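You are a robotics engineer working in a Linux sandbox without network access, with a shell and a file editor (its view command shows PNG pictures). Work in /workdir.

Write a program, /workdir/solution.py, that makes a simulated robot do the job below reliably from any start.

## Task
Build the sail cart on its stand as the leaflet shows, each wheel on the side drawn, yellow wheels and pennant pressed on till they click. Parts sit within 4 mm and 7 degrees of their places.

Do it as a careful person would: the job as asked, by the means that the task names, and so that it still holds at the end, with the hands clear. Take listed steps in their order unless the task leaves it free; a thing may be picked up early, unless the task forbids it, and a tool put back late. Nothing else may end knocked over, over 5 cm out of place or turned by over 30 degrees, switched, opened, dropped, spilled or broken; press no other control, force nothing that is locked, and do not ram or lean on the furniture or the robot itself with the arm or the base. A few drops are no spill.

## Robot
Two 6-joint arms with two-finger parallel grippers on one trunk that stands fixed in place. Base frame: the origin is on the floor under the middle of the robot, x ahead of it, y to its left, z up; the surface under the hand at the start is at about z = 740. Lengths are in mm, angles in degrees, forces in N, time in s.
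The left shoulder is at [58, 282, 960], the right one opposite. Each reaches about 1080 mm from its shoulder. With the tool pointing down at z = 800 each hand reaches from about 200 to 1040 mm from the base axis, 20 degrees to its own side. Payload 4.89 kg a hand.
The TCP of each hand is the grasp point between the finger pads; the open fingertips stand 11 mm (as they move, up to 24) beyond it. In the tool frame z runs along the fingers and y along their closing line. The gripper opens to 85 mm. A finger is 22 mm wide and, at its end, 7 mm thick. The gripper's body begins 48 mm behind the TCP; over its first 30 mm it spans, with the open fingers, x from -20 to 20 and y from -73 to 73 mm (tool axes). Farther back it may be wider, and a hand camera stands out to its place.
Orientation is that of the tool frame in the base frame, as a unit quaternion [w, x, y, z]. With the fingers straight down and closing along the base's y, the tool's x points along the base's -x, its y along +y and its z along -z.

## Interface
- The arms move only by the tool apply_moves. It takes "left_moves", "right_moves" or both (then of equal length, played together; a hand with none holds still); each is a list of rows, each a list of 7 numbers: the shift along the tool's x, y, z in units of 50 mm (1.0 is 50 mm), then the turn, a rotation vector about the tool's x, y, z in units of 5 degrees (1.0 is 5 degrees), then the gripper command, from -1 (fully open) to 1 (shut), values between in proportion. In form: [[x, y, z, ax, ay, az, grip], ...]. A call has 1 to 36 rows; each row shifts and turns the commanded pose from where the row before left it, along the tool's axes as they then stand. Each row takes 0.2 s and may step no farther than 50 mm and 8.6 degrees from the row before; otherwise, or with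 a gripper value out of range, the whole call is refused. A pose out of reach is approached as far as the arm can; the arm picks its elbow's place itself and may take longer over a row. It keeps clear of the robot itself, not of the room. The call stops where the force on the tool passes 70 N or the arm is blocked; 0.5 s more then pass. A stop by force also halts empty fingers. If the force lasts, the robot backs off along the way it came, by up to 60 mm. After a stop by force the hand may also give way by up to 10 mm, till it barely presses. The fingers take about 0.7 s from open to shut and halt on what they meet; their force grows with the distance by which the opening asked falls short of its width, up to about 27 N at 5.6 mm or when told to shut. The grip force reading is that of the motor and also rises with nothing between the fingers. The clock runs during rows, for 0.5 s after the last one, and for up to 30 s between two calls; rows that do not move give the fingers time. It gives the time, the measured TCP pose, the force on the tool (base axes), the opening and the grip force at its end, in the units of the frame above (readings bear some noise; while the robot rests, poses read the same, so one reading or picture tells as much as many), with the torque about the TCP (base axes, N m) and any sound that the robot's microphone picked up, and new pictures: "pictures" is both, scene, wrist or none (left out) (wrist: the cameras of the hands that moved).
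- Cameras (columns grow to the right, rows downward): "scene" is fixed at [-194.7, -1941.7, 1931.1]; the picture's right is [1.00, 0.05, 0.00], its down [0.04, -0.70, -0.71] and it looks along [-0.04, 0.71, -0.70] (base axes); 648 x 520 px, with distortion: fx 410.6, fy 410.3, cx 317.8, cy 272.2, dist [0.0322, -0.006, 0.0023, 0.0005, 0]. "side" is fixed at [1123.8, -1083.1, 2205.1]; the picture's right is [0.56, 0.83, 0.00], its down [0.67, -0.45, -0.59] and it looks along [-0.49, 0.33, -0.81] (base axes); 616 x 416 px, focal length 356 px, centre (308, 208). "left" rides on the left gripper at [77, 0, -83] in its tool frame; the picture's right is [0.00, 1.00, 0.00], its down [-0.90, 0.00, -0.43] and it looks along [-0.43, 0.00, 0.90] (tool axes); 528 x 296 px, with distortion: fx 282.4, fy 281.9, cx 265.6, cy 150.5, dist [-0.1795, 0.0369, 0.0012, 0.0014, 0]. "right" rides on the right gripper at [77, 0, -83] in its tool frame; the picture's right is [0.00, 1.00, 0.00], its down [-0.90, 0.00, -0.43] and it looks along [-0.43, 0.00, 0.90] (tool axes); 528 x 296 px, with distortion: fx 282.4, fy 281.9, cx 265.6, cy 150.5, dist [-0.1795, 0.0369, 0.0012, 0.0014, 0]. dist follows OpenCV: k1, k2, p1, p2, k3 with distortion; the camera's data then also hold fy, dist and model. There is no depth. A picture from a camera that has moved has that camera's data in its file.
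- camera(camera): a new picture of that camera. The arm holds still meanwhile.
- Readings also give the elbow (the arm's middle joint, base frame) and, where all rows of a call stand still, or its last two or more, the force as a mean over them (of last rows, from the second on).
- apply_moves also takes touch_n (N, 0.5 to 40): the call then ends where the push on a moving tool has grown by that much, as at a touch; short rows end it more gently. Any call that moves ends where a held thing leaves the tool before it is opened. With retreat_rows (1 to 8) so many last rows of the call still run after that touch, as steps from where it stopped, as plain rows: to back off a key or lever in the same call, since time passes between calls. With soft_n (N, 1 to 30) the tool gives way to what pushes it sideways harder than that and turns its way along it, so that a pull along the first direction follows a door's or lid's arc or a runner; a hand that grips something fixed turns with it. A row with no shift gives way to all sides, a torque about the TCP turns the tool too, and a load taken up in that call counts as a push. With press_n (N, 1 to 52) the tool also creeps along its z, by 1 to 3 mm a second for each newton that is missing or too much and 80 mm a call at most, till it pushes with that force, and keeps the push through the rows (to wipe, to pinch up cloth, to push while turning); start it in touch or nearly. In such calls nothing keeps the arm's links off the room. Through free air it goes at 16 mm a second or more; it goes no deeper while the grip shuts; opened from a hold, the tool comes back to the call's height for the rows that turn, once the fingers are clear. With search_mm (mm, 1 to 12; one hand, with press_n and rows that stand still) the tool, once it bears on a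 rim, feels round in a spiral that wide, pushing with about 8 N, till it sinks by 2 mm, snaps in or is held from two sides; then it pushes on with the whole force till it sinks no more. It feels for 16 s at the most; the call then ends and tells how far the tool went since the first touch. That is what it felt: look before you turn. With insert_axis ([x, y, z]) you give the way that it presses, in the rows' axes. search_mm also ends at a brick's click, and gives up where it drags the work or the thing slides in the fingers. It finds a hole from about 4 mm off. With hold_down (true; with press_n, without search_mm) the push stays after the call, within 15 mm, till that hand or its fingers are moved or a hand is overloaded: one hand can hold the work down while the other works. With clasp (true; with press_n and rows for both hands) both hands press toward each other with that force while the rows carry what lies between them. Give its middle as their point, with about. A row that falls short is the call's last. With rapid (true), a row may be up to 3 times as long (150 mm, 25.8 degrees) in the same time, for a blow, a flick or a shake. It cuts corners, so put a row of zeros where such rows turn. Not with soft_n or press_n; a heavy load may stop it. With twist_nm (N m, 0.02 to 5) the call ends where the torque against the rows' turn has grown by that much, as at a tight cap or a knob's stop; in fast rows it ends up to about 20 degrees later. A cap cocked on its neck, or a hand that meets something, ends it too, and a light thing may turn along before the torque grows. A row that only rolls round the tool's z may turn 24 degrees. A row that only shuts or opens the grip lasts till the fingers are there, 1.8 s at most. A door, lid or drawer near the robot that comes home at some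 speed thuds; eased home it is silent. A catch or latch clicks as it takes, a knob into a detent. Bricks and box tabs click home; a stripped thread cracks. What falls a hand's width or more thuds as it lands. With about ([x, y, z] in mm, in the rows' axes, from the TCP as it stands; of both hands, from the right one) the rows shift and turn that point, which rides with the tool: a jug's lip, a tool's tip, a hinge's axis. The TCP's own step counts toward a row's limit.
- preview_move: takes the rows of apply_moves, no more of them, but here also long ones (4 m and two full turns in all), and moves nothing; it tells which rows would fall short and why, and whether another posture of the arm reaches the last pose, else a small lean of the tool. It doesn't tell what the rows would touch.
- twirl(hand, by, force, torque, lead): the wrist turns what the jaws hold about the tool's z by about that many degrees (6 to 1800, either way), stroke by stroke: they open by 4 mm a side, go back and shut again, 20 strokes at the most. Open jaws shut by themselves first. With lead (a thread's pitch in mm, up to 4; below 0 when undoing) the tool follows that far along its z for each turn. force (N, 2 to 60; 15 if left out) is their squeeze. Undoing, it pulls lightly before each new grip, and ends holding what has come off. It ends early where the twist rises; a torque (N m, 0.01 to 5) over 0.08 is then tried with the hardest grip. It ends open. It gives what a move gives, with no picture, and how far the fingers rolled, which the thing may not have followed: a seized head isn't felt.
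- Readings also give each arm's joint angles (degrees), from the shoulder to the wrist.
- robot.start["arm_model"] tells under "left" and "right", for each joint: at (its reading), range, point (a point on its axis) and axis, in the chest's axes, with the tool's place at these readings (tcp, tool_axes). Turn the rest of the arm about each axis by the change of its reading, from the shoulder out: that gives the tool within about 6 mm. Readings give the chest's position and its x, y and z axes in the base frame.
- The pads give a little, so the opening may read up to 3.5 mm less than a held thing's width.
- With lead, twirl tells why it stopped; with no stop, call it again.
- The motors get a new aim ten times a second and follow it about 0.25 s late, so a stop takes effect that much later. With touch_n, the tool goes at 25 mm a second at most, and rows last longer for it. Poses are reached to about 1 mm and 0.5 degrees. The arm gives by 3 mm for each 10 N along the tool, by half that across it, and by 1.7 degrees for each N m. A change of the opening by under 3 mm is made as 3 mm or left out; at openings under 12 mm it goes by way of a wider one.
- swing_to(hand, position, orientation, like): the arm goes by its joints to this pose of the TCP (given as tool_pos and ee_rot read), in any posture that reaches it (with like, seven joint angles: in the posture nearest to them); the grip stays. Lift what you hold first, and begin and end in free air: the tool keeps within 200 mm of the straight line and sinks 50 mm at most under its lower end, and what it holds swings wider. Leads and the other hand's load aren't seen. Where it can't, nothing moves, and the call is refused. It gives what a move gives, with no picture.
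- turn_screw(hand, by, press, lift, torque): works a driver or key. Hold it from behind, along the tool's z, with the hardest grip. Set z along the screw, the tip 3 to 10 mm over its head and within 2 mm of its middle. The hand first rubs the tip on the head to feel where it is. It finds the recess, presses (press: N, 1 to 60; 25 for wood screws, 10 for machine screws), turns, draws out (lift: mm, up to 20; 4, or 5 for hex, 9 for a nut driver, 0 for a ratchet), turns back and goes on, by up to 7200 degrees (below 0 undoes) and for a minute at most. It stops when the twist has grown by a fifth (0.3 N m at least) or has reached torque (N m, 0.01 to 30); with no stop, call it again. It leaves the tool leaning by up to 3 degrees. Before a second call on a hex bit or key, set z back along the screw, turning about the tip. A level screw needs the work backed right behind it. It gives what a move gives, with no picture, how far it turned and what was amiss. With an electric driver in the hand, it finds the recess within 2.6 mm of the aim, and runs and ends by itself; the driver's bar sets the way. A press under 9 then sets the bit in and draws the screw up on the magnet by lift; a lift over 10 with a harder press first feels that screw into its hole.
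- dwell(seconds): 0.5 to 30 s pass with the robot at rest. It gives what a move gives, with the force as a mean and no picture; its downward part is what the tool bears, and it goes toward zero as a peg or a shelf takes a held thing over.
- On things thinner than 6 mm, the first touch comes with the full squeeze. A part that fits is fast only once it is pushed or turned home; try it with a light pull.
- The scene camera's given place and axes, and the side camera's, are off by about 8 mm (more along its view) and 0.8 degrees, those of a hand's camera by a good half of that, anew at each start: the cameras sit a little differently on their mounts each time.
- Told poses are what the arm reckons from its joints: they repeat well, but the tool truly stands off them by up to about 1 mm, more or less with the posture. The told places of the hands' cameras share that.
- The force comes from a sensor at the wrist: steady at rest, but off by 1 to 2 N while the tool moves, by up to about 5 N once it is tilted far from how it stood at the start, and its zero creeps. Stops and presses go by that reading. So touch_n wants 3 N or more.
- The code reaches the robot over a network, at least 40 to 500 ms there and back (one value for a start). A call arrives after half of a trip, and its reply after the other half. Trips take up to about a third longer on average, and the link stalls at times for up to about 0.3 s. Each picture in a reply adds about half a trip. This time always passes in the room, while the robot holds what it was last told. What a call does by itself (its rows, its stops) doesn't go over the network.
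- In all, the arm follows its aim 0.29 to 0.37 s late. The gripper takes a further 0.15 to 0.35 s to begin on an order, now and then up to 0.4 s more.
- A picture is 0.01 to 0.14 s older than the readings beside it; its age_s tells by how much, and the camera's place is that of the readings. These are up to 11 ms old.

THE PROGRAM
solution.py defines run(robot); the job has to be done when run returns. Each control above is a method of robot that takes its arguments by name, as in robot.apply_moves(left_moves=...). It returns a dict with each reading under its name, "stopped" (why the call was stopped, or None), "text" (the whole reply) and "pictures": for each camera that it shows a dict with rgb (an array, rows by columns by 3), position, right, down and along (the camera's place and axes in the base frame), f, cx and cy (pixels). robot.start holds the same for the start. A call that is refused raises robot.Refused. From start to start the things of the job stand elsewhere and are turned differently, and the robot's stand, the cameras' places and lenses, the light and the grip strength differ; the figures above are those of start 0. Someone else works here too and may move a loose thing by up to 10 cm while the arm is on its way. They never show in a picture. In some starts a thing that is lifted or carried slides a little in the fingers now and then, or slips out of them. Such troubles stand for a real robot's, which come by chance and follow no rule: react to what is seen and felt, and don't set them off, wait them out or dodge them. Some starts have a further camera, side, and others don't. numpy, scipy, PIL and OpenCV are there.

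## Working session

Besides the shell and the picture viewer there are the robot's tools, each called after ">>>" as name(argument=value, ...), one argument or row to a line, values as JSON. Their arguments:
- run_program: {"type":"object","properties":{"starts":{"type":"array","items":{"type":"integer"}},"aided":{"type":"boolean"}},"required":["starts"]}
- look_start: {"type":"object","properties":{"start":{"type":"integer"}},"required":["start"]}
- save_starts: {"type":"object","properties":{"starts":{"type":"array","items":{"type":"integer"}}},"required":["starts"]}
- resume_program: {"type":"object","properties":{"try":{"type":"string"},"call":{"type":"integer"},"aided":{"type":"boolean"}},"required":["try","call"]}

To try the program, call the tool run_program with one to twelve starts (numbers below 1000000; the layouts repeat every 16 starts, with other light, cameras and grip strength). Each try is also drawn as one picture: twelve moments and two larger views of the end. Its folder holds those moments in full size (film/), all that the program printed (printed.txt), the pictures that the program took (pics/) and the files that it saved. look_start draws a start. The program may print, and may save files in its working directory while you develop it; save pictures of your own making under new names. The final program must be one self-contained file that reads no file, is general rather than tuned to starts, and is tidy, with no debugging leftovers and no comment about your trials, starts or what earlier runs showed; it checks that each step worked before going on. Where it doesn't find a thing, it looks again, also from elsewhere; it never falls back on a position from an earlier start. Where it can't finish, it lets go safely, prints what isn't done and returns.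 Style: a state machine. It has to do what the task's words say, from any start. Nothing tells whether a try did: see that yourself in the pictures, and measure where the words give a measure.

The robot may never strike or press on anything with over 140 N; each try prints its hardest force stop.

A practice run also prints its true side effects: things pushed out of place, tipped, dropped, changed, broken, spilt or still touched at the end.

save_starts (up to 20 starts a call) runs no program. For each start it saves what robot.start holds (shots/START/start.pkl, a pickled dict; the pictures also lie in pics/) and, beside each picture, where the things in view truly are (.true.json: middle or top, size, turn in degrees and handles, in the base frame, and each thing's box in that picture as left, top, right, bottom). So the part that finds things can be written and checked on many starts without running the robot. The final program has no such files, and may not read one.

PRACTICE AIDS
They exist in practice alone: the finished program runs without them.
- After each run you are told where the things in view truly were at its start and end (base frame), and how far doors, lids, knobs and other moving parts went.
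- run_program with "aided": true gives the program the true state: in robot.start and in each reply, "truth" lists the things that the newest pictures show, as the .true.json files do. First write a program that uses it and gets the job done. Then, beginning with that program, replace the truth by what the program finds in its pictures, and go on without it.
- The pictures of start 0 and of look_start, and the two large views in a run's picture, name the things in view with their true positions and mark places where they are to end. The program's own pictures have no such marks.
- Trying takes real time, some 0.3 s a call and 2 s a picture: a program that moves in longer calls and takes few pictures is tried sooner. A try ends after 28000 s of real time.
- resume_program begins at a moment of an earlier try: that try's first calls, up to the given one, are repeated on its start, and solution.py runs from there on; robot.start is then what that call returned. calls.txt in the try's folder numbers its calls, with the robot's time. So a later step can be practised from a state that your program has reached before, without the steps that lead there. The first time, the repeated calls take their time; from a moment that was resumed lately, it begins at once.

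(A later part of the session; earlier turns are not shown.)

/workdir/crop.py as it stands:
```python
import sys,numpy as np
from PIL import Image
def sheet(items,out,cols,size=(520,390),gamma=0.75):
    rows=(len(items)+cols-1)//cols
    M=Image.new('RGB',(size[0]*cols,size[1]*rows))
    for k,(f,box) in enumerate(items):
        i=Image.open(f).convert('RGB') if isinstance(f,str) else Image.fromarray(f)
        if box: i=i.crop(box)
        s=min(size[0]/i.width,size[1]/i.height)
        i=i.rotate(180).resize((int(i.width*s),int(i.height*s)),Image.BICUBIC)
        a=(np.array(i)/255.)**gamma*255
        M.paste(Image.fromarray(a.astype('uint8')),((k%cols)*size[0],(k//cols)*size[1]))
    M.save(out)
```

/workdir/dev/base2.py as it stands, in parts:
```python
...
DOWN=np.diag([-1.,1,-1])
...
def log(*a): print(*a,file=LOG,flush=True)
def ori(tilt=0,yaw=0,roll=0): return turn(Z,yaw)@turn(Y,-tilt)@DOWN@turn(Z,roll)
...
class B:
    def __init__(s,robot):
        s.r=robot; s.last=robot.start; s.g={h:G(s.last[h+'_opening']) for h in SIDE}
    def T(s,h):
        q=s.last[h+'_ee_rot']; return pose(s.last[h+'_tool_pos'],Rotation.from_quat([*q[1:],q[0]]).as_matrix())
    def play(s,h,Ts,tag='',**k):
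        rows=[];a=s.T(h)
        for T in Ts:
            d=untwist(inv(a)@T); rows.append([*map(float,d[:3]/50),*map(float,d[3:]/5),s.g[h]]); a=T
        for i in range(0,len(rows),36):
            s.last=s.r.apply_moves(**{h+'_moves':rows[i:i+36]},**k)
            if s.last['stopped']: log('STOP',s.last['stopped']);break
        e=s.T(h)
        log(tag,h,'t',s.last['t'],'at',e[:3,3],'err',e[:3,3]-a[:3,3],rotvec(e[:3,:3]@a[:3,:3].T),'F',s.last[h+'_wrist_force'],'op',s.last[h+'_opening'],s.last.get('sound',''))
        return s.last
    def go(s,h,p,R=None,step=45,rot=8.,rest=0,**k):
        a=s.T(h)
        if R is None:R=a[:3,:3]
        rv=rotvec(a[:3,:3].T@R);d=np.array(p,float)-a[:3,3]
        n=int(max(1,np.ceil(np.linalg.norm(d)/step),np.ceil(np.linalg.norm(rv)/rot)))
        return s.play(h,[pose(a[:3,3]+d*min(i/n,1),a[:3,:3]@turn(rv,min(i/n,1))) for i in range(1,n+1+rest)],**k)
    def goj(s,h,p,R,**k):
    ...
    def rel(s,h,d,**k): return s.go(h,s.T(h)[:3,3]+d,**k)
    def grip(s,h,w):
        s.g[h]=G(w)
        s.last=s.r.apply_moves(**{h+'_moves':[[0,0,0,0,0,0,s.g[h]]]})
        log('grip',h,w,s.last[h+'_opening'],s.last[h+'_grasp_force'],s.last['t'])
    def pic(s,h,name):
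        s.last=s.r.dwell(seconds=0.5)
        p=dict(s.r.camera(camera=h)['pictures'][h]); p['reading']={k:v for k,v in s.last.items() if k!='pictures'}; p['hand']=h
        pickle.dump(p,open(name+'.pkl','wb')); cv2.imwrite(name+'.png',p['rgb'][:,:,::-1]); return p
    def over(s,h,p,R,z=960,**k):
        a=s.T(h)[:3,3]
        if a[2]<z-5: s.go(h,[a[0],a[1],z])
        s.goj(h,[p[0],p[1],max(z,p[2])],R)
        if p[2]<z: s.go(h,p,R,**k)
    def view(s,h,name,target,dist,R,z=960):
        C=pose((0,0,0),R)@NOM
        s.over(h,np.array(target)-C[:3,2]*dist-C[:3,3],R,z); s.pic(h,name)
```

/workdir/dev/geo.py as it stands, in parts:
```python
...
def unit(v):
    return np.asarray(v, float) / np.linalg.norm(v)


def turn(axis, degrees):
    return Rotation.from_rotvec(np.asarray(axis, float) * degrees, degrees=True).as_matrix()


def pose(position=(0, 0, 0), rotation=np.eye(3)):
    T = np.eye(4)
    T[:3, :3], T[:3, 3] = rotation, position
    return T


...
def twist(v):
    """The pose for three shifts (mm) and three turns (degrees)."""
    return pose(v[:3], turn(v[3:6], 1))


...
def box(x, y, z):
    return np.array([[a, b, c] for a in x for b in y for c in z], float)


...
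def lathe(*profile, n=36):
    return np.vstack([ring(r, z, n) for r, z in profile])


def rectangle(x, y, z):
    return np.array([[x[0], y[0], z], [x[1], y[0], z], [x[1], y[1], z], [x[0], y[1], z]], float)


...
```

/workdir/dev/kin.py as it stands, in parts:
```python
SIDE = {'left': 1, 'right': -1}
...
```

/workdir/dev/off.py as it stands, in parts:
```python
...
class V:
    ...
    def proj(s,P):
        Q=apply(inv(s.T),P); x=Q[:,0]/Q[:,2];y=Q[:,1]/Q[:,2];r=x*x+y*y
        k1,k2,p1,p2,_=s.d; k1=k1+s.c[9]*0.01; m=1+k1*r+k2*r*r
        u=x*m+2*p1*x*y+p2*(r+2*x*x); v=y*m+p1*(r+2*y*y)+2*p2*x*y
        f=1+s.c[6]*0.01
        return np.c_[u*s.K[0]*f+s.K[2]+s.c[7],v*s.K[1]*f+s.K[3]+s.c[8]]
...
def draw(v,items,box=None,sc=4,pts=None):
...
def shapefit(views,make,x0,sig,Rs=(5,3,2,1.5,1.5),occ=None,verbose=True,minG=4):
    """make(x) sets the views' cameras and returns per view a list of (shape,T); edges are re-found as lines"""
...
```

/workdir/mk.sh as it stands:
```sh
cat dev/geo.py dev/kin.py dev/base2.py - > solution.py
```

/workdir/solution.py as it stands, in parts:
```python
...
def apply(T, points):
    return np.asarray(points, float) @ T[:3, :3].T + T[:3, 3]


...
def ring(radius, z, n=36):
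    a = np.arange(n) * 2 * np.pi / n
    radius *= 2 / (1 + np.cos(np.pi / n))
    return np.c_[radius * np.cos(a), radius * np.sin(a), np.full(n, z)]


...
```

>>> run_program(
  starts=[0],
)

```text
start 0: the program ran to its end; ended at 408 s after 262 calls; force stops 0; side effects: none; picture: runs/004_start0/film.png
truly, at the start (base frame, mm): wheel axle middle [691.0, 325.0, 803.0], turned 178.0 degrees; axle bead middle [607.0, 310.0, 757.0], turned 48.0 degrees; wheel axle middle [752.0, 489.0, 797.0], turned -69.0 degrees; axle bead middle [593.0, 107.0, 757.0], turned -43.0 degrees; cart mast middle [825.0, -145.0, 840.0], turned -90.0 degrees; striped sail middle [796.0, -265.0, 811.0], turned 180.0 degrees; cart seat middle [712.0, -350.0, 774.0], turned 173.0 degrees; cart nose middle [671.0, -256.0, 764.0], turned -117.0 degrees; cart wheel middle [815.0, 271.0, 757.0], turned 93.0 degrees; cart wheel middle [641.0, 431.0, 757.0], turned -169.0 degrees; mast pennant middle [570.0, -236.0, 756.0], turned -94.0 degrees; cart chassis middle [725.0, 45.0, 793.0], turned -90.0 degrees; sail cart board middle [725.0, 45.0, 766.0], turned -90.0 degrees
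truly, at the end (base frame, mm): wheel axle middle [691.0, 325.0, 803.0], turned 178.0 degrees; wheel axle middle [752.0, 489.0, 797.0], turned -69.0 degrees; cart mast middle [658.0, -26.0, 758.0], turned 132.0 degrees; striped sail middle [796.0, -265.0, 811.0], turned -180.0 degrees; cart seat middle [712.0, -349.0, 774.0], turned 173.0 degrees; cart nose middle [670.0, -257.0, 763.0], turned -118.0 degrees; cart wheel middle [813.0, 271.0, 757.0], turned 93.0 degrees; cart wheel middle [641.0, 431.0, 757.0], turned -169.0 degrees; mast pennant middle [610.0, -8.0, 761.0], turned 169.0 degrees; cart chassis middle [725.0, 45.0, 793.0], turned -90.0 degrees; sail cart board middle [725.0, 45.0, 766.0], turned -90.0 degrees
```

```bash
cd /workdir; d=runs/004_start0; grep -E "dwell|step|grip|STOP|BAD" $d/log.txt; grep -B3 -A3 STOP $d/log.txt | cut -c1-150; python3 - <<'E'
from crop import *
d='runs/004_start0/'
sheet([(d+n+'.png',(120,0,420,296)) for n in ['gx','gy85','gy52','gy14','gy0','gy0b']],'v/a.png',3,(450,444),0.5)
sheet([(d+p+n+'.png',(165,60,365,260) if n!='_own' else (165,96,365,296)) for p in ['wheel','seat','nose','sail','mast','pen'] for n in ['_own','_a','_b','_c']],'v/b.png',8,(200,200),0.6)
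E
```

```text
dwell [648.9, -99.4, 949.5] [-0.003, 0.002, 1.0, 0.0] [ 571.9  -99.2 1032.2]
dwell [648.9, -99.4, 949.5] [-0.003, 0.002, 1.0, 0.0] [ 571.9  -99.2 1032.2]
dwell [648.9, -99.4, 949.5] [-0.003, 0.002, 1.0, 0.0] [ 571.9  -99.2 1032.2]
dwell [648.9, -99.4, 949.5] [-0.003, 0.002, 1.0, 0.0] [ 571.9  -99.2 1032.2]
step 0.3 [648.9, -99.4, 949.5] [648.9, -99.4, 949.5] [ 571.9  -99.2 1032.2]
step 0.3 [648.9, -99.4, 949.5] [648.9, -99.4, 949.5] [ 571.9  -99.2 1032.2]
step 0.3 [647.8, -99.6, 949.6] [647.8, -99.6, 949.6] [ 570.8  -99.3 1032.2]
step -0.3 [648.9, -99.6, 949.4] [648.9, -99.6, 949.4] [ 571.8  -99.2 1032.4]
step -0.3 [648.9, -99.6, 949.4] [648.9, -99.6, 949.4] [ 571.8  -99.2 1032.4]
step -0.3 [648.9, -99.6, 949.4] [648.9, -99.6, 949.4] [ 571.8  -99.2 1032.4]
step 0 [648.9, -99.6, 949.4] [648.9, -99.6, 949.4] [ 571.8  -99.2 1032.4]
step 0 [648.9, -99.6, 949.4] [648.9, -99.6, 949.4] [ 571.8  -99.2 1032.4]
step 0 [648.9, -99.6, 949.4] [648.9, -99.6, 949.4] [ 571.8  -99.2 1032.4]
grip left 52 52.4 0.1 105.1
grip left 30 30.4 0.1 109.3
grip left 14 14.4 0.1 113.8
grip left 0 0.0 20.2 118.0
grip left 70 70.4 0.0 133.4
grip left 0 51.9 26.8 142.8
grip left 70 70.0 0.0 176.8
grip right 55 55.2 0.1 182.7
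grip right 0 34.4 26.5 189.1
grip right 55 55.2 0.0 222.5
grip right 50 50.0 0.1 227.4
grip right 0 38.4 27.1 234.8
grip right 50 50.0 0.0 268.0
grip right 30 30.0 0.1 273.6
grip right 0 14.8 27.0 279.1
grip right 30 30.4 0.1 310.9
grip right 30 30.4 0.0 317.0
grip right 0 8.0 25.8 322.4
STOP stopped in row 14 (right hand): the held thing left the tool; the commanded pose is now the measured one
grip right 30 30.0 0.1 354.7
grip right 35 34.9 0.1 359.9
grip right 0 20.0 26.5 367.1
STOP stopped in row 14 (right hand): the held thing left the tool; the commanded pose is now the measured one
grip right 35 34.9 0.0 403.2
 left t 330.9 at [601.   81.2 969. ] err [ 1.   -0.44 -0.48] [ 0.17 -0.23  0.24] F [-1.3, 0.4, 0.1] op 70.0 
 right t 334.7 at [599.8   0.3 950. ] err [-0.2  0.3  0. ] [ 0.06 -0.1  -0.25] F [0.1, -0.2, 0.4] op 8.0 
 right t 338.5 at [600.7  -0.4 950.7] err [ 0.7 -0.4  0.7] [ 0.2  -0.25  0.15] F [-0.4, -1.8, -0.2] op 8.0 
STOP stopped in row 14 (right hand): the held thing left the tool; the commanded pose is now the measured one
 right t 343.6 at [599.4   0.3 949.8] err [-0.6  0.3 -0.2] [0.11 0.23 0.11] F [-0.1, -0.4, 0.2] op 0.0 
 left t 347.2 at [ 559.9  330.1 1000.8] err [-0.1  0.1  0.8] [-0.34 -0.34  0.11] F [0.1, -0.1, 0.0] op 70.0 
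 right t 348.2 at [599.3   0.3 960. ] err [-0.1  0.   0. ] [0. 0. 0.] F [-0.1, -0.1, 0.0] op 0.0 
--
 left t 377.0 at [599.7  81.9 967.7] err [-0.3   0.26 -1.78] [0.42 0.24 0.23] F [-0.7, 0.5, 0.2] op 70.0 
 right t 380.9 at [600.3  -0.2 950.1] err [ 0.3 -0.2  0.1] [-0.31  0.08  0.  ] F [0.1, -0.5, 0.1] op 20.0 
 right t 385.5 at [600.1   1.3 949.5] err [ 0.1  1.3 -0.5] [ 0.3  -0.14  0.11] F [-0.2, -1.7, 0.0] op 20.0 
STOP stopped in row 14 (right hand): the held thing left the tool; the commanded pose is now the measured one
 right t 390.4 at [599.9  -0.4 949.2] err [-0.1 -0.4 -0.8] [0.11 0.11 0.46] F [0.1, -0.5, 0.2] op 0.0 
 left t 394.0 at [ 559.9  329.5 1000.1] err [-0.1 -0.5  0.1] [-0.11 -0.46  0.11] F [-0.2, -0.5, 0.0] op 70.0 
 right t 395.0 at [599.7  -0.1 960.2] err [-0.2  0.1  0.2] [ 0.   -0.11  0.  ] F [0.1, -0.2, 0.1] op 0.0 
```

View /workdir/v/a.png

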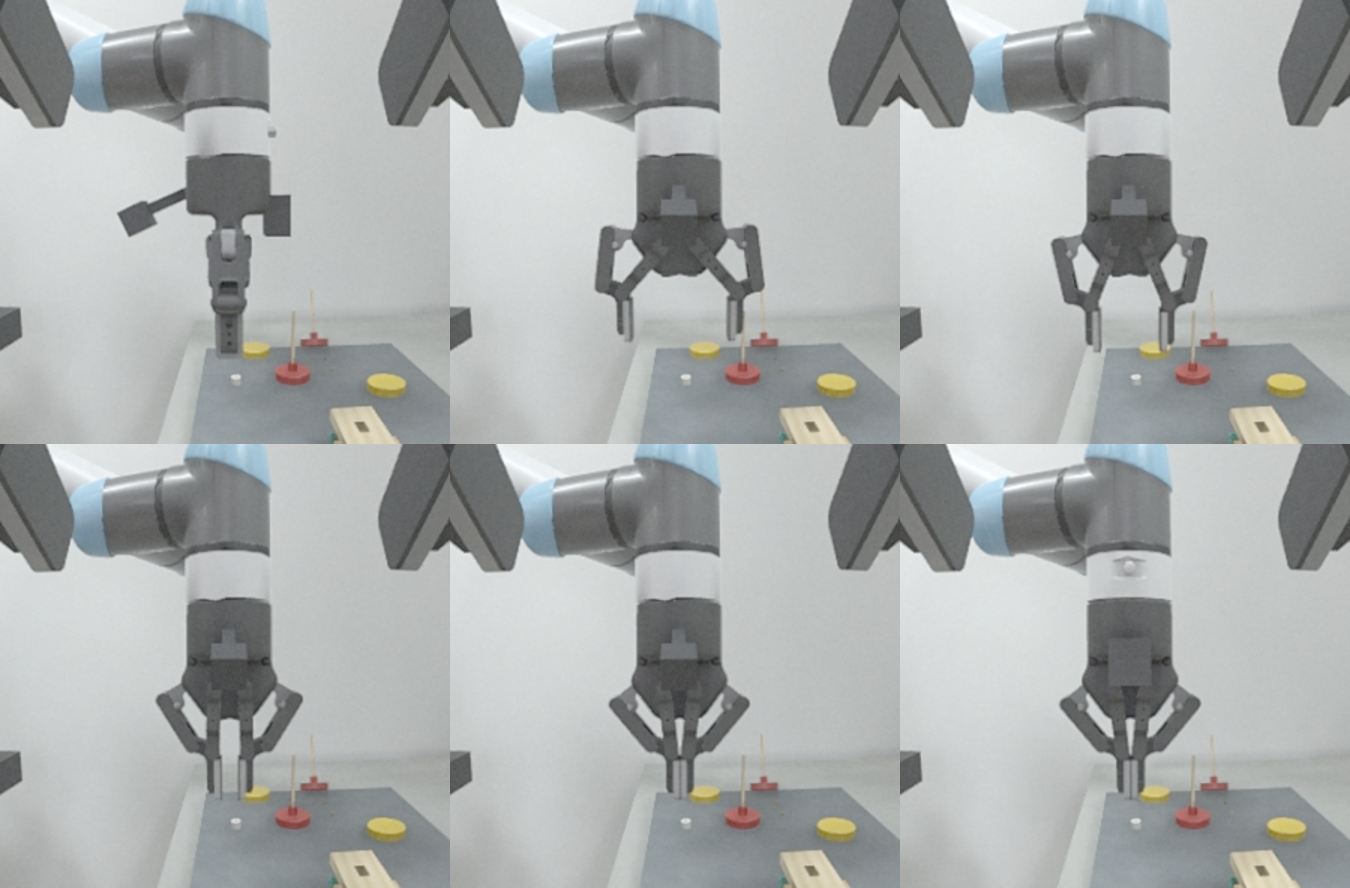

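View /workdir/v/b.png

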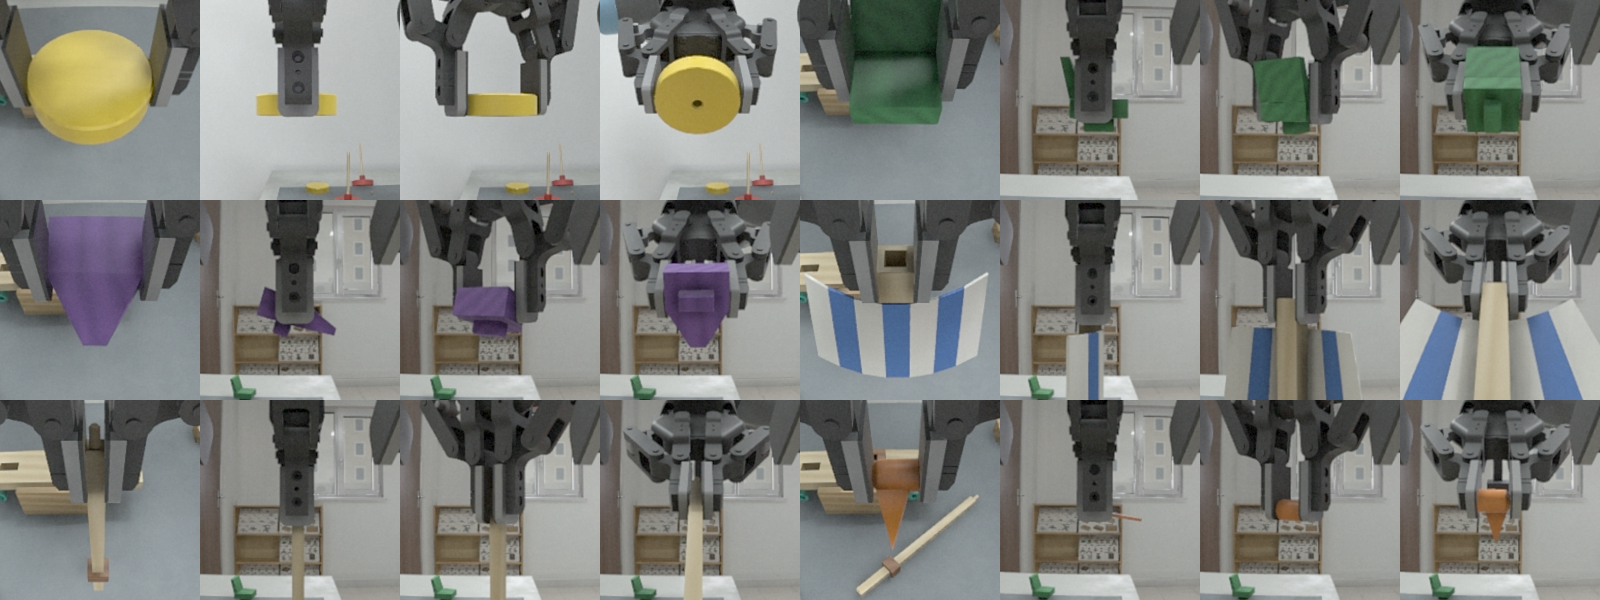

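```bash
cd /workdir; python3 - <<'E'
s=open('dev/base2.py').read()
s=s.replace("for h in SIDE}\n","for h in SIDE}; s.c={h:s.M(h) for h in SIDE}\n    def T(s,h): return s.c[h]\n",1)
s=s.replace("    def T(s,h):\n        q=","    def M(s,h):\n        q=")
s=s.replace("e=s.T(h)\n","e=s.M(h); s.c[h]=e if s.last['stopped'] else a\n")
open('dev/base2.py','w').write(s)
E
sh mk.sh <<'E'
def run(robot):
    b=B(robot)
    b.goj('left',[560,400,1070],DOWN)
    b.view('right','s_0',[725,45,790],170,ori(0,0))
    k=1
    for d in [.3*X]*5+[-.3*X]*5+[.3*Y]*5+[-.3*Y]*5+[.3*Z]*5:
        b.rel('right',d);b.pic('right','s_%d'%k);k+=1
    p=b.T('right')[:3,3].copy()
    rng=np.random.default_rng(0)
    for i in range(8):
        b.go('right',p+unit(rng.normal(size=3))*[3,15][i%2]);b.go('right',p,tag='back',rest=0 if i<4 else 4);b.pic('right','s_%d'%k);k+=1
    def show(h,name,p,yaw,w):
        b.grip(h,w)
        b.over(h,p,ori(0,yaw),step=20)
        b.grip(h,0);b.go(h,[p[0],p[1],1000]);b.goj(h,[600,0,950],ori(0,0))
        for i in range(3):
            b.goj(h,[600,0,950],ori(0,60));b.goj(h,[600,0,950],ori(50,90));b.goj(h,[600,0,950],ori(0,0))
        b.over(h,p+np.array([0,0,.5]),ori(0,yaw),step=20);b.grip(h,w);b.go(h,[p[0],p[1],1000])
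    show('right','mast',[825,-145,850+70],0,30)
    show('right','pen',[568,-224,776],86,35)
E
```

```text
(no output)
```

>>> run_program(
  starts=[0],
)

```text
start 0: the program ran to its end; ended at 193 s after 153 calls; force stops 0; side effects: none; picture: runs/005_start0/film.png
truly, at the start (base frame, mm): wheel axle middle [691.0, 325.0, 803.0], turned 178.0 degrees; axle bead middle [607.0, 310.0, 757.0], turned 48.0 degrees; wheel axle middle [752.0, 489.0, 797.0], turned -69.0 degrees; axle bead middle [593.0, 107.0, 757.0], turned -43.0 degrees; cart mast middle [825.0, -145.0, 840.0], turned -90.0 degrees; striped sail middle [796.0, -265.0, 811.0], turned 180.0 degrees; cart seat middle [712.0, -350.0, 774.0], turned 173.0 degrees; cart nose middle [671.0, -256.0, 764.0], turned -117.0 degrees; cart wheel middle [815.0, 271.0, 757.0], turned 93.0 degrees; cart wheel middle [641.0, 431.0, 757.0], turned -169.0 degrees; mast pennant middle [570.0, -236.0, 756.0], turned -94.0 degrees; cart chassis middle [725.0, 45.0, 793.0], turned -90.0 degrees; sail cart board middle [725.0, 45.0, 766.0], turned -90.0 degrees
truly, at the end (base frame, mm): wheel axle middle [691.0, 325.0, 803.0], turned 178.0 degrees; axle bead middle [607.0, 310.0, 757.0], turned 48.0 degrees; wheel axle middle [752.0, 489.0, 797.0], turned -69.0 degrees; axle bead middle [593.0, 107.0, 757.0], turned -43.0 degrees; cart mast middle [903.0, -143.0, 806.0], turned -98.0 degrees; striped sail middle [796.0, -265.0, 811.0], turned 180.0 degrees; cart seat middle [712.0, -350.0, 774.0], turned 173.0 degrees; cart nose middle [670.0, -257.0, 762.0], turned -118.0 degrees; cart wheel middle [815.0, 271.0, 757.0], turned 93.0 degrees; cart wheel middle [641.0, 431.0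, 757.0], turned -169.0 degrees; mast pennant middle [592.0, -12.0, 756.0], turned 174.0 degrees; cart chassis middle [725.0, 45.0, 793.0], turned -89.0 degrees; sail cart board middle [725.0, 45.0, 766.0], turned -90.0 degrees
```

```bash
cd /workdir; d=runs/005_start0; tail -n +45 $d/log.txt | cut -c1-150 | sed 's/  */ /g' | tail -48 | grep -n -A2 -B2 -E "STOP|grip" | head -50; cat > dev/shapes0.py <<'E'
from dev.off import *
SD=turn(X,-90)
CH=mk([box((-90,90),(-22,22),(-12,0)),box((6,30),(-12,12),(0,12)),*[lathe((6.5,-28),(6.5,28),n=24)@SD.T+[x,0,-18] for x in(-60,60)],box((-40,40),(-30,30),(-48,-7))],
 [(rectangle((13.75,22.25),(-4.25,4.25),12),Z),(rectangle((-60.3,-39.7),(-5.25,5.25),0),Z),(rectangle((62.75,73.25),(-10.3,10.3),0),Z)])
E
cat > m2.py <<'E'
from dev.shapes0 import *
d='runs/004_start0/'
T0=pose([725,45,799],turn(Z,-90))
for h,names in [('R',[d+'cr%d'%i for i in range(5)]),('L',[d+'cl%d'%i for i in range(3)]+['runs/003_start0/ch_'+n for n in('top','near','end','far')])]:
    views=[V(n+'.pkl') for n in names];N=len(views)
    def make(x):
        T=T0@twist(x[:6])
        for i,v in enumerate(views): v.set(x[6:16],x[16+6*i:22+6*i])
        return [[(CH,T)] for v in views]
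    x0=np.zeros(16+6*N)
    s=np.r_[[1,1,1,.01,.01,.3],[4,4,4,.5,.5,.5,0,0,0,0],np.tile([.3,.3,.3,.1,.1,.1],N)]
    x,sd=shapefit(views,make,x0,s,(14,10,6,4,2,1.5),minG=8,verbose=False)
    print(h,x[:12],sd[:12]);print(x[16:].reshape(-1,6)); np.save('v/cal%s.npy'%h,x[6:16])
c=np.load('v/calR.npy')
for k in range(34):
    v=V('runs/005_start0/s_%d.pkl'%k)
    def make(x):
        v.set(c);v.T=pose(x[:3])@v.T; return [[(CH,T0)]]
    x,sd=shapefit([v],make,np.zeros(3),[3,3,3],(3,2),verbose=False)
    if k==0:o=v.tool[:3,3];o2=v.T[:3,3]
    print(k,'told',v.tool[:3,3]-o,'toldcam',v.told[:3,3]-(o+v.tool[:3,:3]@[77,0,-83]),'seen-told',x)
E
python3 m2.py; grep back $d/log.txt | cut -c1-120
```

```text
1:grip right 30 30.0 0.0 101.6
2- right t 103.0 at [729.3 45.2 960. ] err [0.49 0.2 0. ] [ 0. -0.11 0. ] F [-0.2, -0.2, -0.2] op 30.0 
3- right t 104.8 at [ 825.8 -145.5 960. ] err [ 0.8 -0.5 0. ] [0.11 0. 0. ] F [-0.5, 0.2, 0.0] op 30.0 
4- right t 105.9 at [ 825.7 -145.2 920.4] err [ 0.7 -0.2 0.4] [0. 0. 0.] F [0.1, 0.3, 0.7] op 30.0 
5:grip right 0 8.0 26.9 107.3
6- right t 108.5 at [ 825.2 -145.6 1000. ] err [ 0.2 -0.6 0. ] [0. 0.11 0. ] F [0.1, -0.1, -0.7] op 8.0 
7- right t 110.7 at [600.4 0.2 949.4] err [ 0.4 0.2 -0.6] [0. 0. 0.] F [0.2, 0.2, 0.3] op 8.0 
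--
18- right t 139.2 at [ 826.3 -145.8 960.9] err [ 1.3 -0.8 0.9] [-0.11 -0.11 0.11] F [-0.1, 0.2, 0.1] op 8.0 
19- right t 140.4 at [ 827.1 -145.6 928.5] err [ 2.1 -0.6 8. ] [-0.11 -0.46 0.11] F [0.2, 0.1, 15.6] op 8.0 
20:grip right 30 30.0 0.0 142.2
21- right t 143.4 at [ 826.3 -145.8 1000.3] err [ 1.3 -0.8 0.3] [-0.11 0.11 0.11] F [-0.2, 0.1, 0.0] op 30.0 
22:grip right 35 34.9 0.0 144.6
23- right t 147.6 at [ 569.1 -225.4 959.5] err [ 1.1 -1.4 -0.5] [ 0.24 -0.09 0.03] F [0.0, 0.4, 0.4] op 34.9 
24- right t 150.4 at [ 568.5 -224.7 776.2] err [ 0.5 -0.7 0.2] [ 0.16 -0.01 -0.13] F [0.0, 0.2, 0.6] op 34.9 
25:grip right 0 20.0 26.8 151.9
26- right t 153.8 at [ 568.8 -224.8 999.6] err [ 0.8 -0.8 -0.4] [ 0.16 -0.01 -0.13] F [-0.3, 0.1, -0.3] op 19.6 
27:STOP stopped in row 11 (right hand): the held thing left the tool; the commanded pose is now the measured one
28- right t 157.0 at [601. -0.7 949.5] err [ 1. -0.7 -0.5] [-0.34 0.11 0. ] F [0.0, -0.3, 0.6] op 0.0 
29- right t 159.4 at [600. -0.2 950.7] err [ 0. -0.2 0.7] [ 0.2 0.11 -0.1 ] F [0.2, -0.2, 0.1] op 0.0 
--
39- right t 186.6 at [ 568.4 -225. 960.2] err [ 0.4 -1. 0.2] [-0.01 -0.32 0.03] F [-0.1, -0.2, 0.1] op 0.0 
40- right t 189.4 at [ 567.8 -224.6 776.9] err [-0.2 -0.6 0.4] [-0.09 -0.24 -0.13] F [0.3, 0.1, 0.6] op 0.0 
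41:grip right 35 34.9 0.1 191.0
42- right t 192.8 at [ 568.1 -224.8 1000.3] err [ 0.1 -0.8 0.3] [-0.1 -0.4 -0.13] F [-0.4, 0.1, 0.0] op 34.9 
R [ 0.16 -0.61  0.22 -0.    0.   -0.05 -1.95 -2.37  6.52 -0.16  0.32  0.19] [0.16 0.15 0.5  0.01 0.01 0.16 0.4  0.4  0.37 0.05 0.12 0.12]
[[ 0.02  0.09  0.02 -0.02 -0.01  0.03]
 [-0.03 -0.19 -0.09  0.   -0.04  0.01]
 [-0.19  0.12 -0.22 -0.    0.   -0.02]
 [ 0.15 -0.12  0.14  0.02  0.03 -0.03]
 [ 0.05  0.09  0.2  -0.01  0.01  0.02]]
L [-0.05 -0.2   0.76 -0.    0.   -0.03 -4.74  0.71  2.08  0.17  0.51 -0.  ] [0.15 0.15 0.33 0.01 0.01 0.1  0.31 0.29 0.27 0.05 0.08 0.08]
[[-0.21  0.11  0.02 -0.03  0.01  0.03]
 [-0.15  0.03 -0.03 -0.01 -0.05 -0.06]
 [ 0.19  0.05 -0.19  0.06 -0.02  0.  ]
 [ 0.    0.06  0.3  -0.04 -0.02  0.01]
 [-0.18 -0.25 -0.16  0.04  0.01 -0.04]
 [ 0.3   0.06 -0.09 -0.03  0.05 -0.01]
 [ 0.04 -0.08  0.16 -0.02  0.03  0.05]]
0 told [0. 0. 0.] toldcam [0. 0. 0.] seen-told [ 0.72  0.29 -0.38]
1 told [ 0. -0.  0.] toldcam [ 0. -0.  0.] seen-told [ 0.75  0.28 -0.39]
2 told [ 1.2 -0.   0. ] toldcam [ 1.2 -0.   0. ] seen-told [ 0.51  0.33 -0.34]
3 told [ 1.2  -0.01  0.  ] toldcam [ 1.2  -0.01  0.  ] seen-told [ 0.51  0.33 -0.37]
4 told [ 1.2 -0.   0. ] toldcam [ 1.2 -0.   0. ] seen-told [ 0.5   0.34 -0.37]
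5 told [ 1.2 -0.   0. ] toldcam [ 1.2 -0.   0. ] seen-told [ 0.52  0.32 -0.38]
6 told [1.2 0.  0. ] toldcam [1.2 0.  0. ] seen-told [ 0.49  0.33 -0.37]
7 told [ 1.2 -0.   0. ] toldcam [ 1.2 -0.   0. ] seen-told [ 0.52  0.31 -0.38]
8 told [ 1.2 -0.   0. ] toldcam [ 1.2 -0.   0. ] seen-told [ 0.51  0.33 -0.36]
9 told [0.18 0.09 0.08] toldcam [0.18 0.09 0.08] seen-told [ 0.52  0.2  -0.46]
10 told [0.18 0.09 0.08] toldcam [0.18 0.09 0.08] seen-told [ 0.52  0.2  -0.43]
11 told [0.18 0.09 0.08] toldcam [0.18 0.09 0.08] seen-told [ 0.51  0.2  -0.43]
12 told [0.18 0.08 0.08] toldcam [0.18 0.08 0.08] seen-told [ 0.51  0.21 -0.44]
13 told [ 0.08  1.1  -0.02] toldcam [ 0.08  1.1  -0.02] seen-told [ 0.52  0.21 -0.3 ]
14 told [ 0.08  1.1  -0.02] toldcam [ 0.08  1.1  -0.02] seen-told [ 0.52  0.21 -0.32]
15 told [ 0.08  1.09 -0.02] toldcam [ 0.08  1.09 -0.02] seen-told [ 0.54  0.2  -0.32]
16 told [ 0.08  1.1  -0.02] toldcam [ 0.08  1.1  -0.02] seen-told [ 0.52  0.23 -0.3 ]
17 told [ 0.08  1.09 -0.02] toldcam [ 0.08  1.09 -0.02] seen-told [ 0.53  0.21 -0.32]
18 told [ 0.07 -0.08 -0.12] toldcam [ 0.07 -0.08 -0.12] seen-told [ 0.56  0.38 -0.21]
19 told [ 0.07 -0.09 -0.12] toldcam [ 0.07 -0.09 -0.12] seen-told [ 0.58  0.37 -0.2 ]
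20 told [ 0.07 -0.08 -0.12] toldcam [ 0.07 -0.08 -0.12] seen-told [ 0.59  0.35 -0.21]
21 told [ 0.07 -0.09 -0.12] toldcam [ 0.07 -0.09 -0.12] seen-told [ 0.58  0.36 -0.2 ]
22 told [0.07 0.08 1.18] toldcam [0.07 0.08 1.18] seen-told [ 0.6   0.22 -0.48]
23 told [0.07 0.07 1.18] toldcam [0.07 0.07 1.18] seen-told [ 0.59  0.23 -0.49]
24 told [0.07 0.08 1.18] toldcam [0.07 0.08 1.18] seen-told [ 0.59  0.23 -0.49]
25 told [0.07 0.07 1.18] toldcam [0.07 0.07 1.18] seen-told [ 0.59  0.24 -0.49]
26 told [-0.23  0.08  1.58] toldcam [-0.23  0.08  1.58] seen-told [ 0.72  0.23 -0.6 ]
27 told [ 0.27 -0.31  1.48] toldcam [ 0.27 -0.31  1.48] seen-told [ 0.69  0.35 -0.26]
28 told [ 0.27 -0.21  1.48] toldcam [ 0.27 -0.21  1.48] seen-told [ 0.67  0.28 -0.29]
29 told [-0.03 -0.2   1.18] toldcam [-0.03 -0.2   1.18] seen-told [ 0.68  0.32 -0.28]
30 told [ 0.17 -0.11  1.48] toldcam [ 0.17 -0.11  1.48] seen-told [ 0.61  0.31 -0.26]
31 told [ 0.37 -0.5   1.48] toldcam [ 0.37 -0.5   1.48] seen-told [ 0.67  0.3  -0.31]
32 told [ 0.37 -0.51  1.48] toldcam [ 0.37 -0.51  1.48] seen-told [ 0.63  0.35 -0.31]
33 told [ 0.17 -0.    1.68] toldcam [ 0.17 -0.    1.68] seen-told [ 0.7   0.34 -0.24]
back right t 71.1 at [728.7  45.3 861.7] err [-0.11  0.3  -0.24] [0. 0. 0.] F [-0.4, -0.5, 0.3] op 85.3 
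back right t 74.5 at [729.   44.8 862. ] err [ 0.19 -0.2   0.06] [0. 0. 0.] F [0.0, -0.2, 0.6] op 85.3 
back right t 78.1 at [729.1  44.8 862.3] err [ 0.29 -0.2   0.36] [0. 0. 0.] F [-0.2, 0.1, 0.1] op 85.3 
back right t 81.7 at [728.7  45.2 861.8] err [-0.11  0.2  -0.14] [0. 0. 0.] F [-0.5, -0.1, 0.5] op 85.3 
back right t 85.9 at [729.1  45.  862.1] err [0.29 0.   0.16] [0. 0. 0.] F [-0.3, -0.4, 0.2] op 85.3 
back right t 90.1 at [729.3  44.5 862. ] err [ 0.49 -0.5   0.06] [0. 0. 0.] F [-0.6, -0.5, 0.1] op 85.3 
back right t 94.4 at [729.2  44.6 862.1] err [ 0.39 -0.4   0.16] [0. 0. 0.] F [-0.5, -0.1, 0.0] op 85.3 
back right t 98.6 at [729.2  45.2 862.5] err [0.39 0.2  0.56] [0. 0. 0.] F [-0.3, -0.5, 0.2] op 85.3 
```

```bash
cd /workdir
cat > m3.py <<'E'
from dev.off import *
from crop import sheet
import functools,json
CAL={'left':np.load('v/calL.npy'),'right':np.load('v/calR.npy')}
def toolT(r,h):
    q=r[h+'_ee_rot']; return pose(r[h+'_tool_pos'],Rotation.from_quat([*q[1:],q[0]]).as_matrix())
def pad(w):
    tip=-32.4+np.sqrt(57.3**2-(w/2-5.1)**2)
    return mk([box((-11,11),(s*w/2,s*(w/2+8)),(tip-60,tip)) for s in(-1,1)])
def go(name,P,build,groups,fix=(),Rs=(6,5,4,3,2,1.5,1.5),sigp=3):
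    views=[];gi=[]
    for k,(files,T,holder) in enumerate(groups):
        for f,h in files:
            v=V(f+'.pkl');v.set(CAL[h]);v.h=h;v.holder=holder
            v.base=np.eye(4)
            if holder: v.base=v.tool if holder==h else toolT(v.p['reading'],holder); v.w=v.p['reading'][holder+'_opening']
            views.append(v);gi.append(k)
    n=len(P);ng=len(groups)
    sh=functools.lru_cache(4)(lambda t:build(type('g',(),dict(zip(P,t)))))
    def make(x):
        for i,v in enumerate(views): v.set(CAL[v.h],x[n+6*ng+6*i:][:6])
        return [[(sh(tuple(x[:n])),v.base@groups[k][1]@twist(x[n+6*k:][:6]))] for v,k in zip(views,gi)]
    occ=lambda v:[(pad(v.w),v.base,0.7)] if v.holder else []
    x0=np.r_[list(P.values()),np.zeros(6*ng+6*len(views))]
    sv=np.concatenate([[.5,.5,.5,.1,.1,.1] if v.holder and v.holder!=v.h else [.15,.15,.15,.04,.04,.04] for v in views])
    s=np.r_[np.zeros(n),np.tile([5,5,5,8,8,8],ng),sv*0]
    x,sd=shapefit(views,make,x0,s,(14,10,7),occ,False,8)
    s=np.r_[[0 if k in fix else sigp for k in P],np.tile([3,3,3,5,5,5],ng),sv]
    x,sd=shapefit(views,make,x,s,Rs,occ,False)
    print(name,{k:float(round(a,2)) for k,a in zip(P,x)});print('   sd',sd[:n],x[n:n+6*ng])
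    out=[]
    for v,it in zip(views,make(x)):
        u=v.proj(apply(it[0][1],it[0][0].points));c=(u.min(0)+u.max(0))/2;r=int(max(np.ptp(u,axis=0))/2+8);r=min(r,147)
        c=np.clip(c,[r,r],[528-r,296-r]).astype(int)
        im=draw(v,it,(c[0]-r,c[1]-r,c[0]+r,c[1]+r),max(2,int(round(160/r))));out.append((im,None))
    return out
a='runs/003_start0/';b='runs/004_start0/'
held=lambda p,h,o:[(b+p+'_own',h)]+[(b+p+s,o) for s in('_a','_b','_c')]
DOWN=np.diag([-1.,1,-1]);FL=np.diag([1.,-1,-1])
def seat(g):
    u=np.array([-np.sin(np.radians(g.a)),0,np.cos(np.radians(g.a))]);w=np.array([u[2],0,-u[0]]);o=np.array([g.bx,0,g.bz])
    return mk([box((g.x0,g.x1),(-g.w,g.w),(0,g.h)),box((-g.pl,g.pl),(-g.pw,g.pw),(-g.pd,0)),np.array([o+u*i+w*j+Y*k for i in(0,g.bl) for j in(0,g.bt) for k in(-g.bw,g.bw)])])
def nose(g):
    return mk([np.vstack([box((g.x0,g.x1),(-g.w,g.w),(0,g.h)),box((g.x2,),(-g.tw,g.tw),(0,g.th))]),box((-g.pl,g.pl),(-g.pw,g.pw),(-g.pd,0))])
def pen(g):
    return mk([lathe((g.r,0),(g.r,g.h1),(g.r2,g.h),n=20),np.array([[x,y,z] for y in(-g.t,g.t) for x,z in[(6,g.z0),(6,g.z1),(g.L,g.zt)]])])
def axle(g):
    return mk([lathe((g.r,0),(g.r,g.h)),lathe((g.hr,g.h),(g.hr,g.hh),n=20),lathe((g.rr,g.hh),(g.rr,g.L),n=12)])
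def wheel(g): return mk([lathe((g.r,0),(g.r,g.h))],[(ring(g.hr,0,16),-Z)])
def mast(g):
    return mk([np.vstack([box((-g.w,g.w),(-g.w,g.w),(0,g.s0)),box((-g.sw,g.sw),(-g.sw,g.sw),(g.s1,))]),box((-g.cw,g.cw),(-g.cw,g.cw),(g.c0,g.c1)),lathe((g.pr,g.s1),(g.pr,g.L),n=12)])
def sail(g):
    ys=[-g.y3,-g.y2,-g.y1,-g.y0,g.y0,g.y1,g.y2,g.y3];xs=[g.x3,g.x2,g.x1,g.x0,g.x0,g.x1,g.x2,g.x3]
    return mk([box((-g.w,g.w),(-g.w,g.w),(0,g.L))]+[np.array([[xs[k]-t,ys[k],z] for k in(i,i+1) for t in(0,g.t) for z in(g.z0,g.z1)]) for i in range(7)],[(rectangle((-g.hw,g.hw),(-g.hw,g.hw),g.L),Z)])
out=[]
W=sys.argv[1:]
if 'seat' in W: out+=go('seat',dict(x0=-17,x1=17,w=17,h=12,pl=10,pw=5,pd=8,a=14,bx=-17,bz=11,bl=28,bt=6,bw=17),seat,[(held('seat','right','left'),pose([4,0,23],FL),'right'),([(a+'seat','right')],pose([708,-349.5,759],turn(Z,173)),None)])
if 'nose' in W: out+=go('nose',dict(x0=-18,x1=6,w=19,h=19,x2=32,tw=5,th=5,pl=5,pw=10,pd=8),nose,[(held('nose','right','left'),pose([-6,0,24],FL@turn(Y,18)),'right'),([(a+'nose','right')],pose([674,-251,761],turn(Z,-118)@turn(Y,18)),None)])
if 'pen' in W: out+=go('pen',dict(r=7,h1=17,r2=4,h=20,t=1,z0=5,z1=18,L=32,zt=12),pen,[([(a+'pen_'+s,'right') for s in('top','a','b')],pose([580,-225,758],turn(Z,-94)@turn(Y,12)@turn(X,90)),None)])
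if 'axle' in W: out+=go('axle',dict(r=26,h=13,hr=6.5,hh=26,rr=3,L=104),axle,[([(a+'axle','left'),(a+'bead','left')],pose([691,325,751]),None)],fix=('r',))[:1]
if 'wheel' in W: out+=go('wheel',dict(r=26,h=13,hr=3),wheel,[(held('wheel','left','right'),pose([0,0,21],FL),'left')])[3:]
if 'mast' in W: out+=go('mast',dict(w=4,s0=162,sw=3,s1=168,cw=8,c0=32,c1=44,pr=2,L=178),mast,[([(a+'mastfoot','right'),(a+'masttop','right'),(a+'sailside','right')],pose([825,-145,751]),None),(held('mast','right','left')[:2],pose([0,0,169],FL),'right')])[:3]
if 'sail' in W: out+=go('sail',dict(w=7.5,L=120,hw=4.4,y0=9,y1=27,y2=45,y3=62,x0=9,x1=6.5,x2=0,x3=-9,t=1.5,z0=2,z1=100),sail,[([(a+s,'right') for s in('sail','sailtop','sailside')],pose([795,-265,751],turn(Z,180)),None),(held('sail','right','left'),pose([-2,0,129],FL),'right')])[:4]
sheet(out,'v/a.png',5,(310,310),1)
E
python3 m3.py seat nose pen axle wheel
```

```text
seat {'x0': -17.99, 'x1': 17.86, 'w': 17.01, 'h': 11.41, 'pl': 9.84, 'pw': 5.04, 'pd': 8.33, 'a': 13.58, 'bx': -17.16, 'bz': 9.95, 'bl': 28.62, 'bt': 6.63, 'bw': 17.12}
   sd [0.15 0.17 0.06 0.08 0.13 0.09 0.12 0.48 0.2  0.13 0.16 0.13 0.08] [-1.6  -0.33  1.46 -1.95 -0.98  0.95 -1.44 -2.2   0.11 -0.19 -1.03  0.95]
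nose {'x0': -15.96, 'x1': 7.81, 'w': 19.08, 'h': 18.02, 'x2': 34.34, 'tw': 5.1, 'th': 4.64, 'pl': 4.86, 'pw': 10.02, 'pd': 8.96}
   sd [0.09 0.23 0.08 0.1  0.13 0.08 0.17 0.07 0.08 0.11] [-2.53  0.08  1.02  0.54 -1.55 -0.91 -2.31 -0.87 -1.   -0.15 -0.86  1.37]
pen {'r': 6.9, 'h1': 16.97, 'r2': 3.81, 'h': 19.91, 't': 0.05, 'z0': 3.43, 'z1': 18.0, 'L': 32.78, 'zt': 10.97}
   sd [0.04 0.11 0.1  0.11 0.07 0.14 0.12 0.28 0.22] [-0.37  0.47  0.16  1.42  0.22  3.3 ]
axle {'r': 26.0, 'h': 11.19, 'hr': 6.79, 'hh': 24.22, 'rr': 2.54, 'L': 102.7}
   sd [0.   0.12 0.07 0.17 0.04 0.34] [ 0.65  0.13  1.05  0.09 -0.59 -4.02]
wheel {'r': 25.96, 'h': 12.16, 'hr': 2.84}
   sd [0.06 0.08 0.15] [ 1.3  -0.01  0.5   0.07 -0.05  2.53]
```

View /workdir/v/a.png

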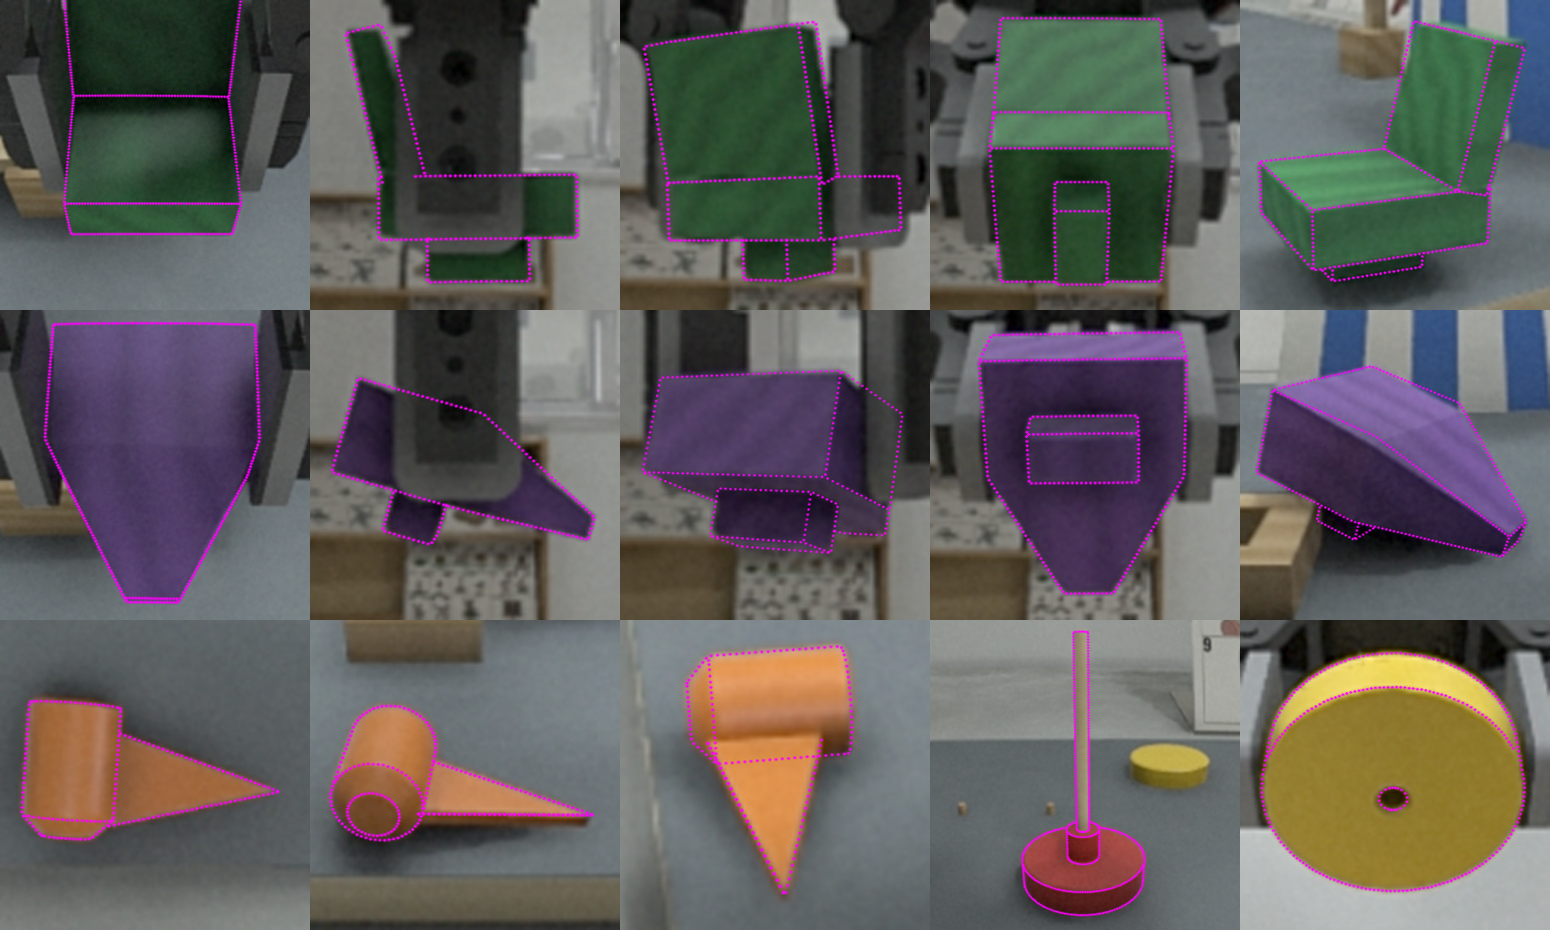

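```bash
cd /workdir; python3 m3.py mast sail; python3 - <<'E'
from crop import *
from PIL import Image
d='runs/003_start0/';e='runs/004_start0/'
sheet([(d+'masttop.png',(240,165,290,215)),(d+'mastfoot.png',(230,125,300,215)),(e+'mast_own.png',(225,160,305,296)),(d+'ch_near.png',(130,120,180,170)),(d+'ch_end.png',(50,100,130,160))],'v/b.png',5,(310,310),0.7)
a=Image.open('v/a.png');b=Image.open('v/b.png');M=Image.new('RGB',(a.width,a.height+b.height));M.paste(a,(0,0));M.paste(b,(0,a.height));M.save('v/a.png')
E
```

```text
mast {'w': 4.04, 's0': 162.62, 'sw': 3.04, 's1': 168.04, 'cw': 7.97, 'c0': 32.12, 'c1': 43.18, 'pr': 1.93, 'L': 176.48}
   sd [0.02 1.17 0.1  0.46 0.06 0.37 0.36 0.05 0.46] [-0.89 -0.27  4.17 -0.04  0.25 -0.51 -0.44  0.09  2.34 -0.01  0.15  0.46]
sail {'w': 7.54, 'L': 118.07, 'hw': 4.36, 'y0': 7.25, 'y1': 23.21, 'y2': 41.61, 'y3': 60.24, 'x0': 8.29, 'x1': 5.32, 'x2': -0.03, 'x3': -9.28, 't': -0.02, 'z0': 0.42, 'z1': 99.51}
   sd [0.02 0.26 0.04 0.04 0.04 0.06 0.09 0.06 0.06 0.06 0.08 0.03 0.25 0.27] [-0.09  1.05  2.29  0.41  0.43 -1.13  1.09 -0.41  3.55 -0.29 -0.21 -0.21]
```

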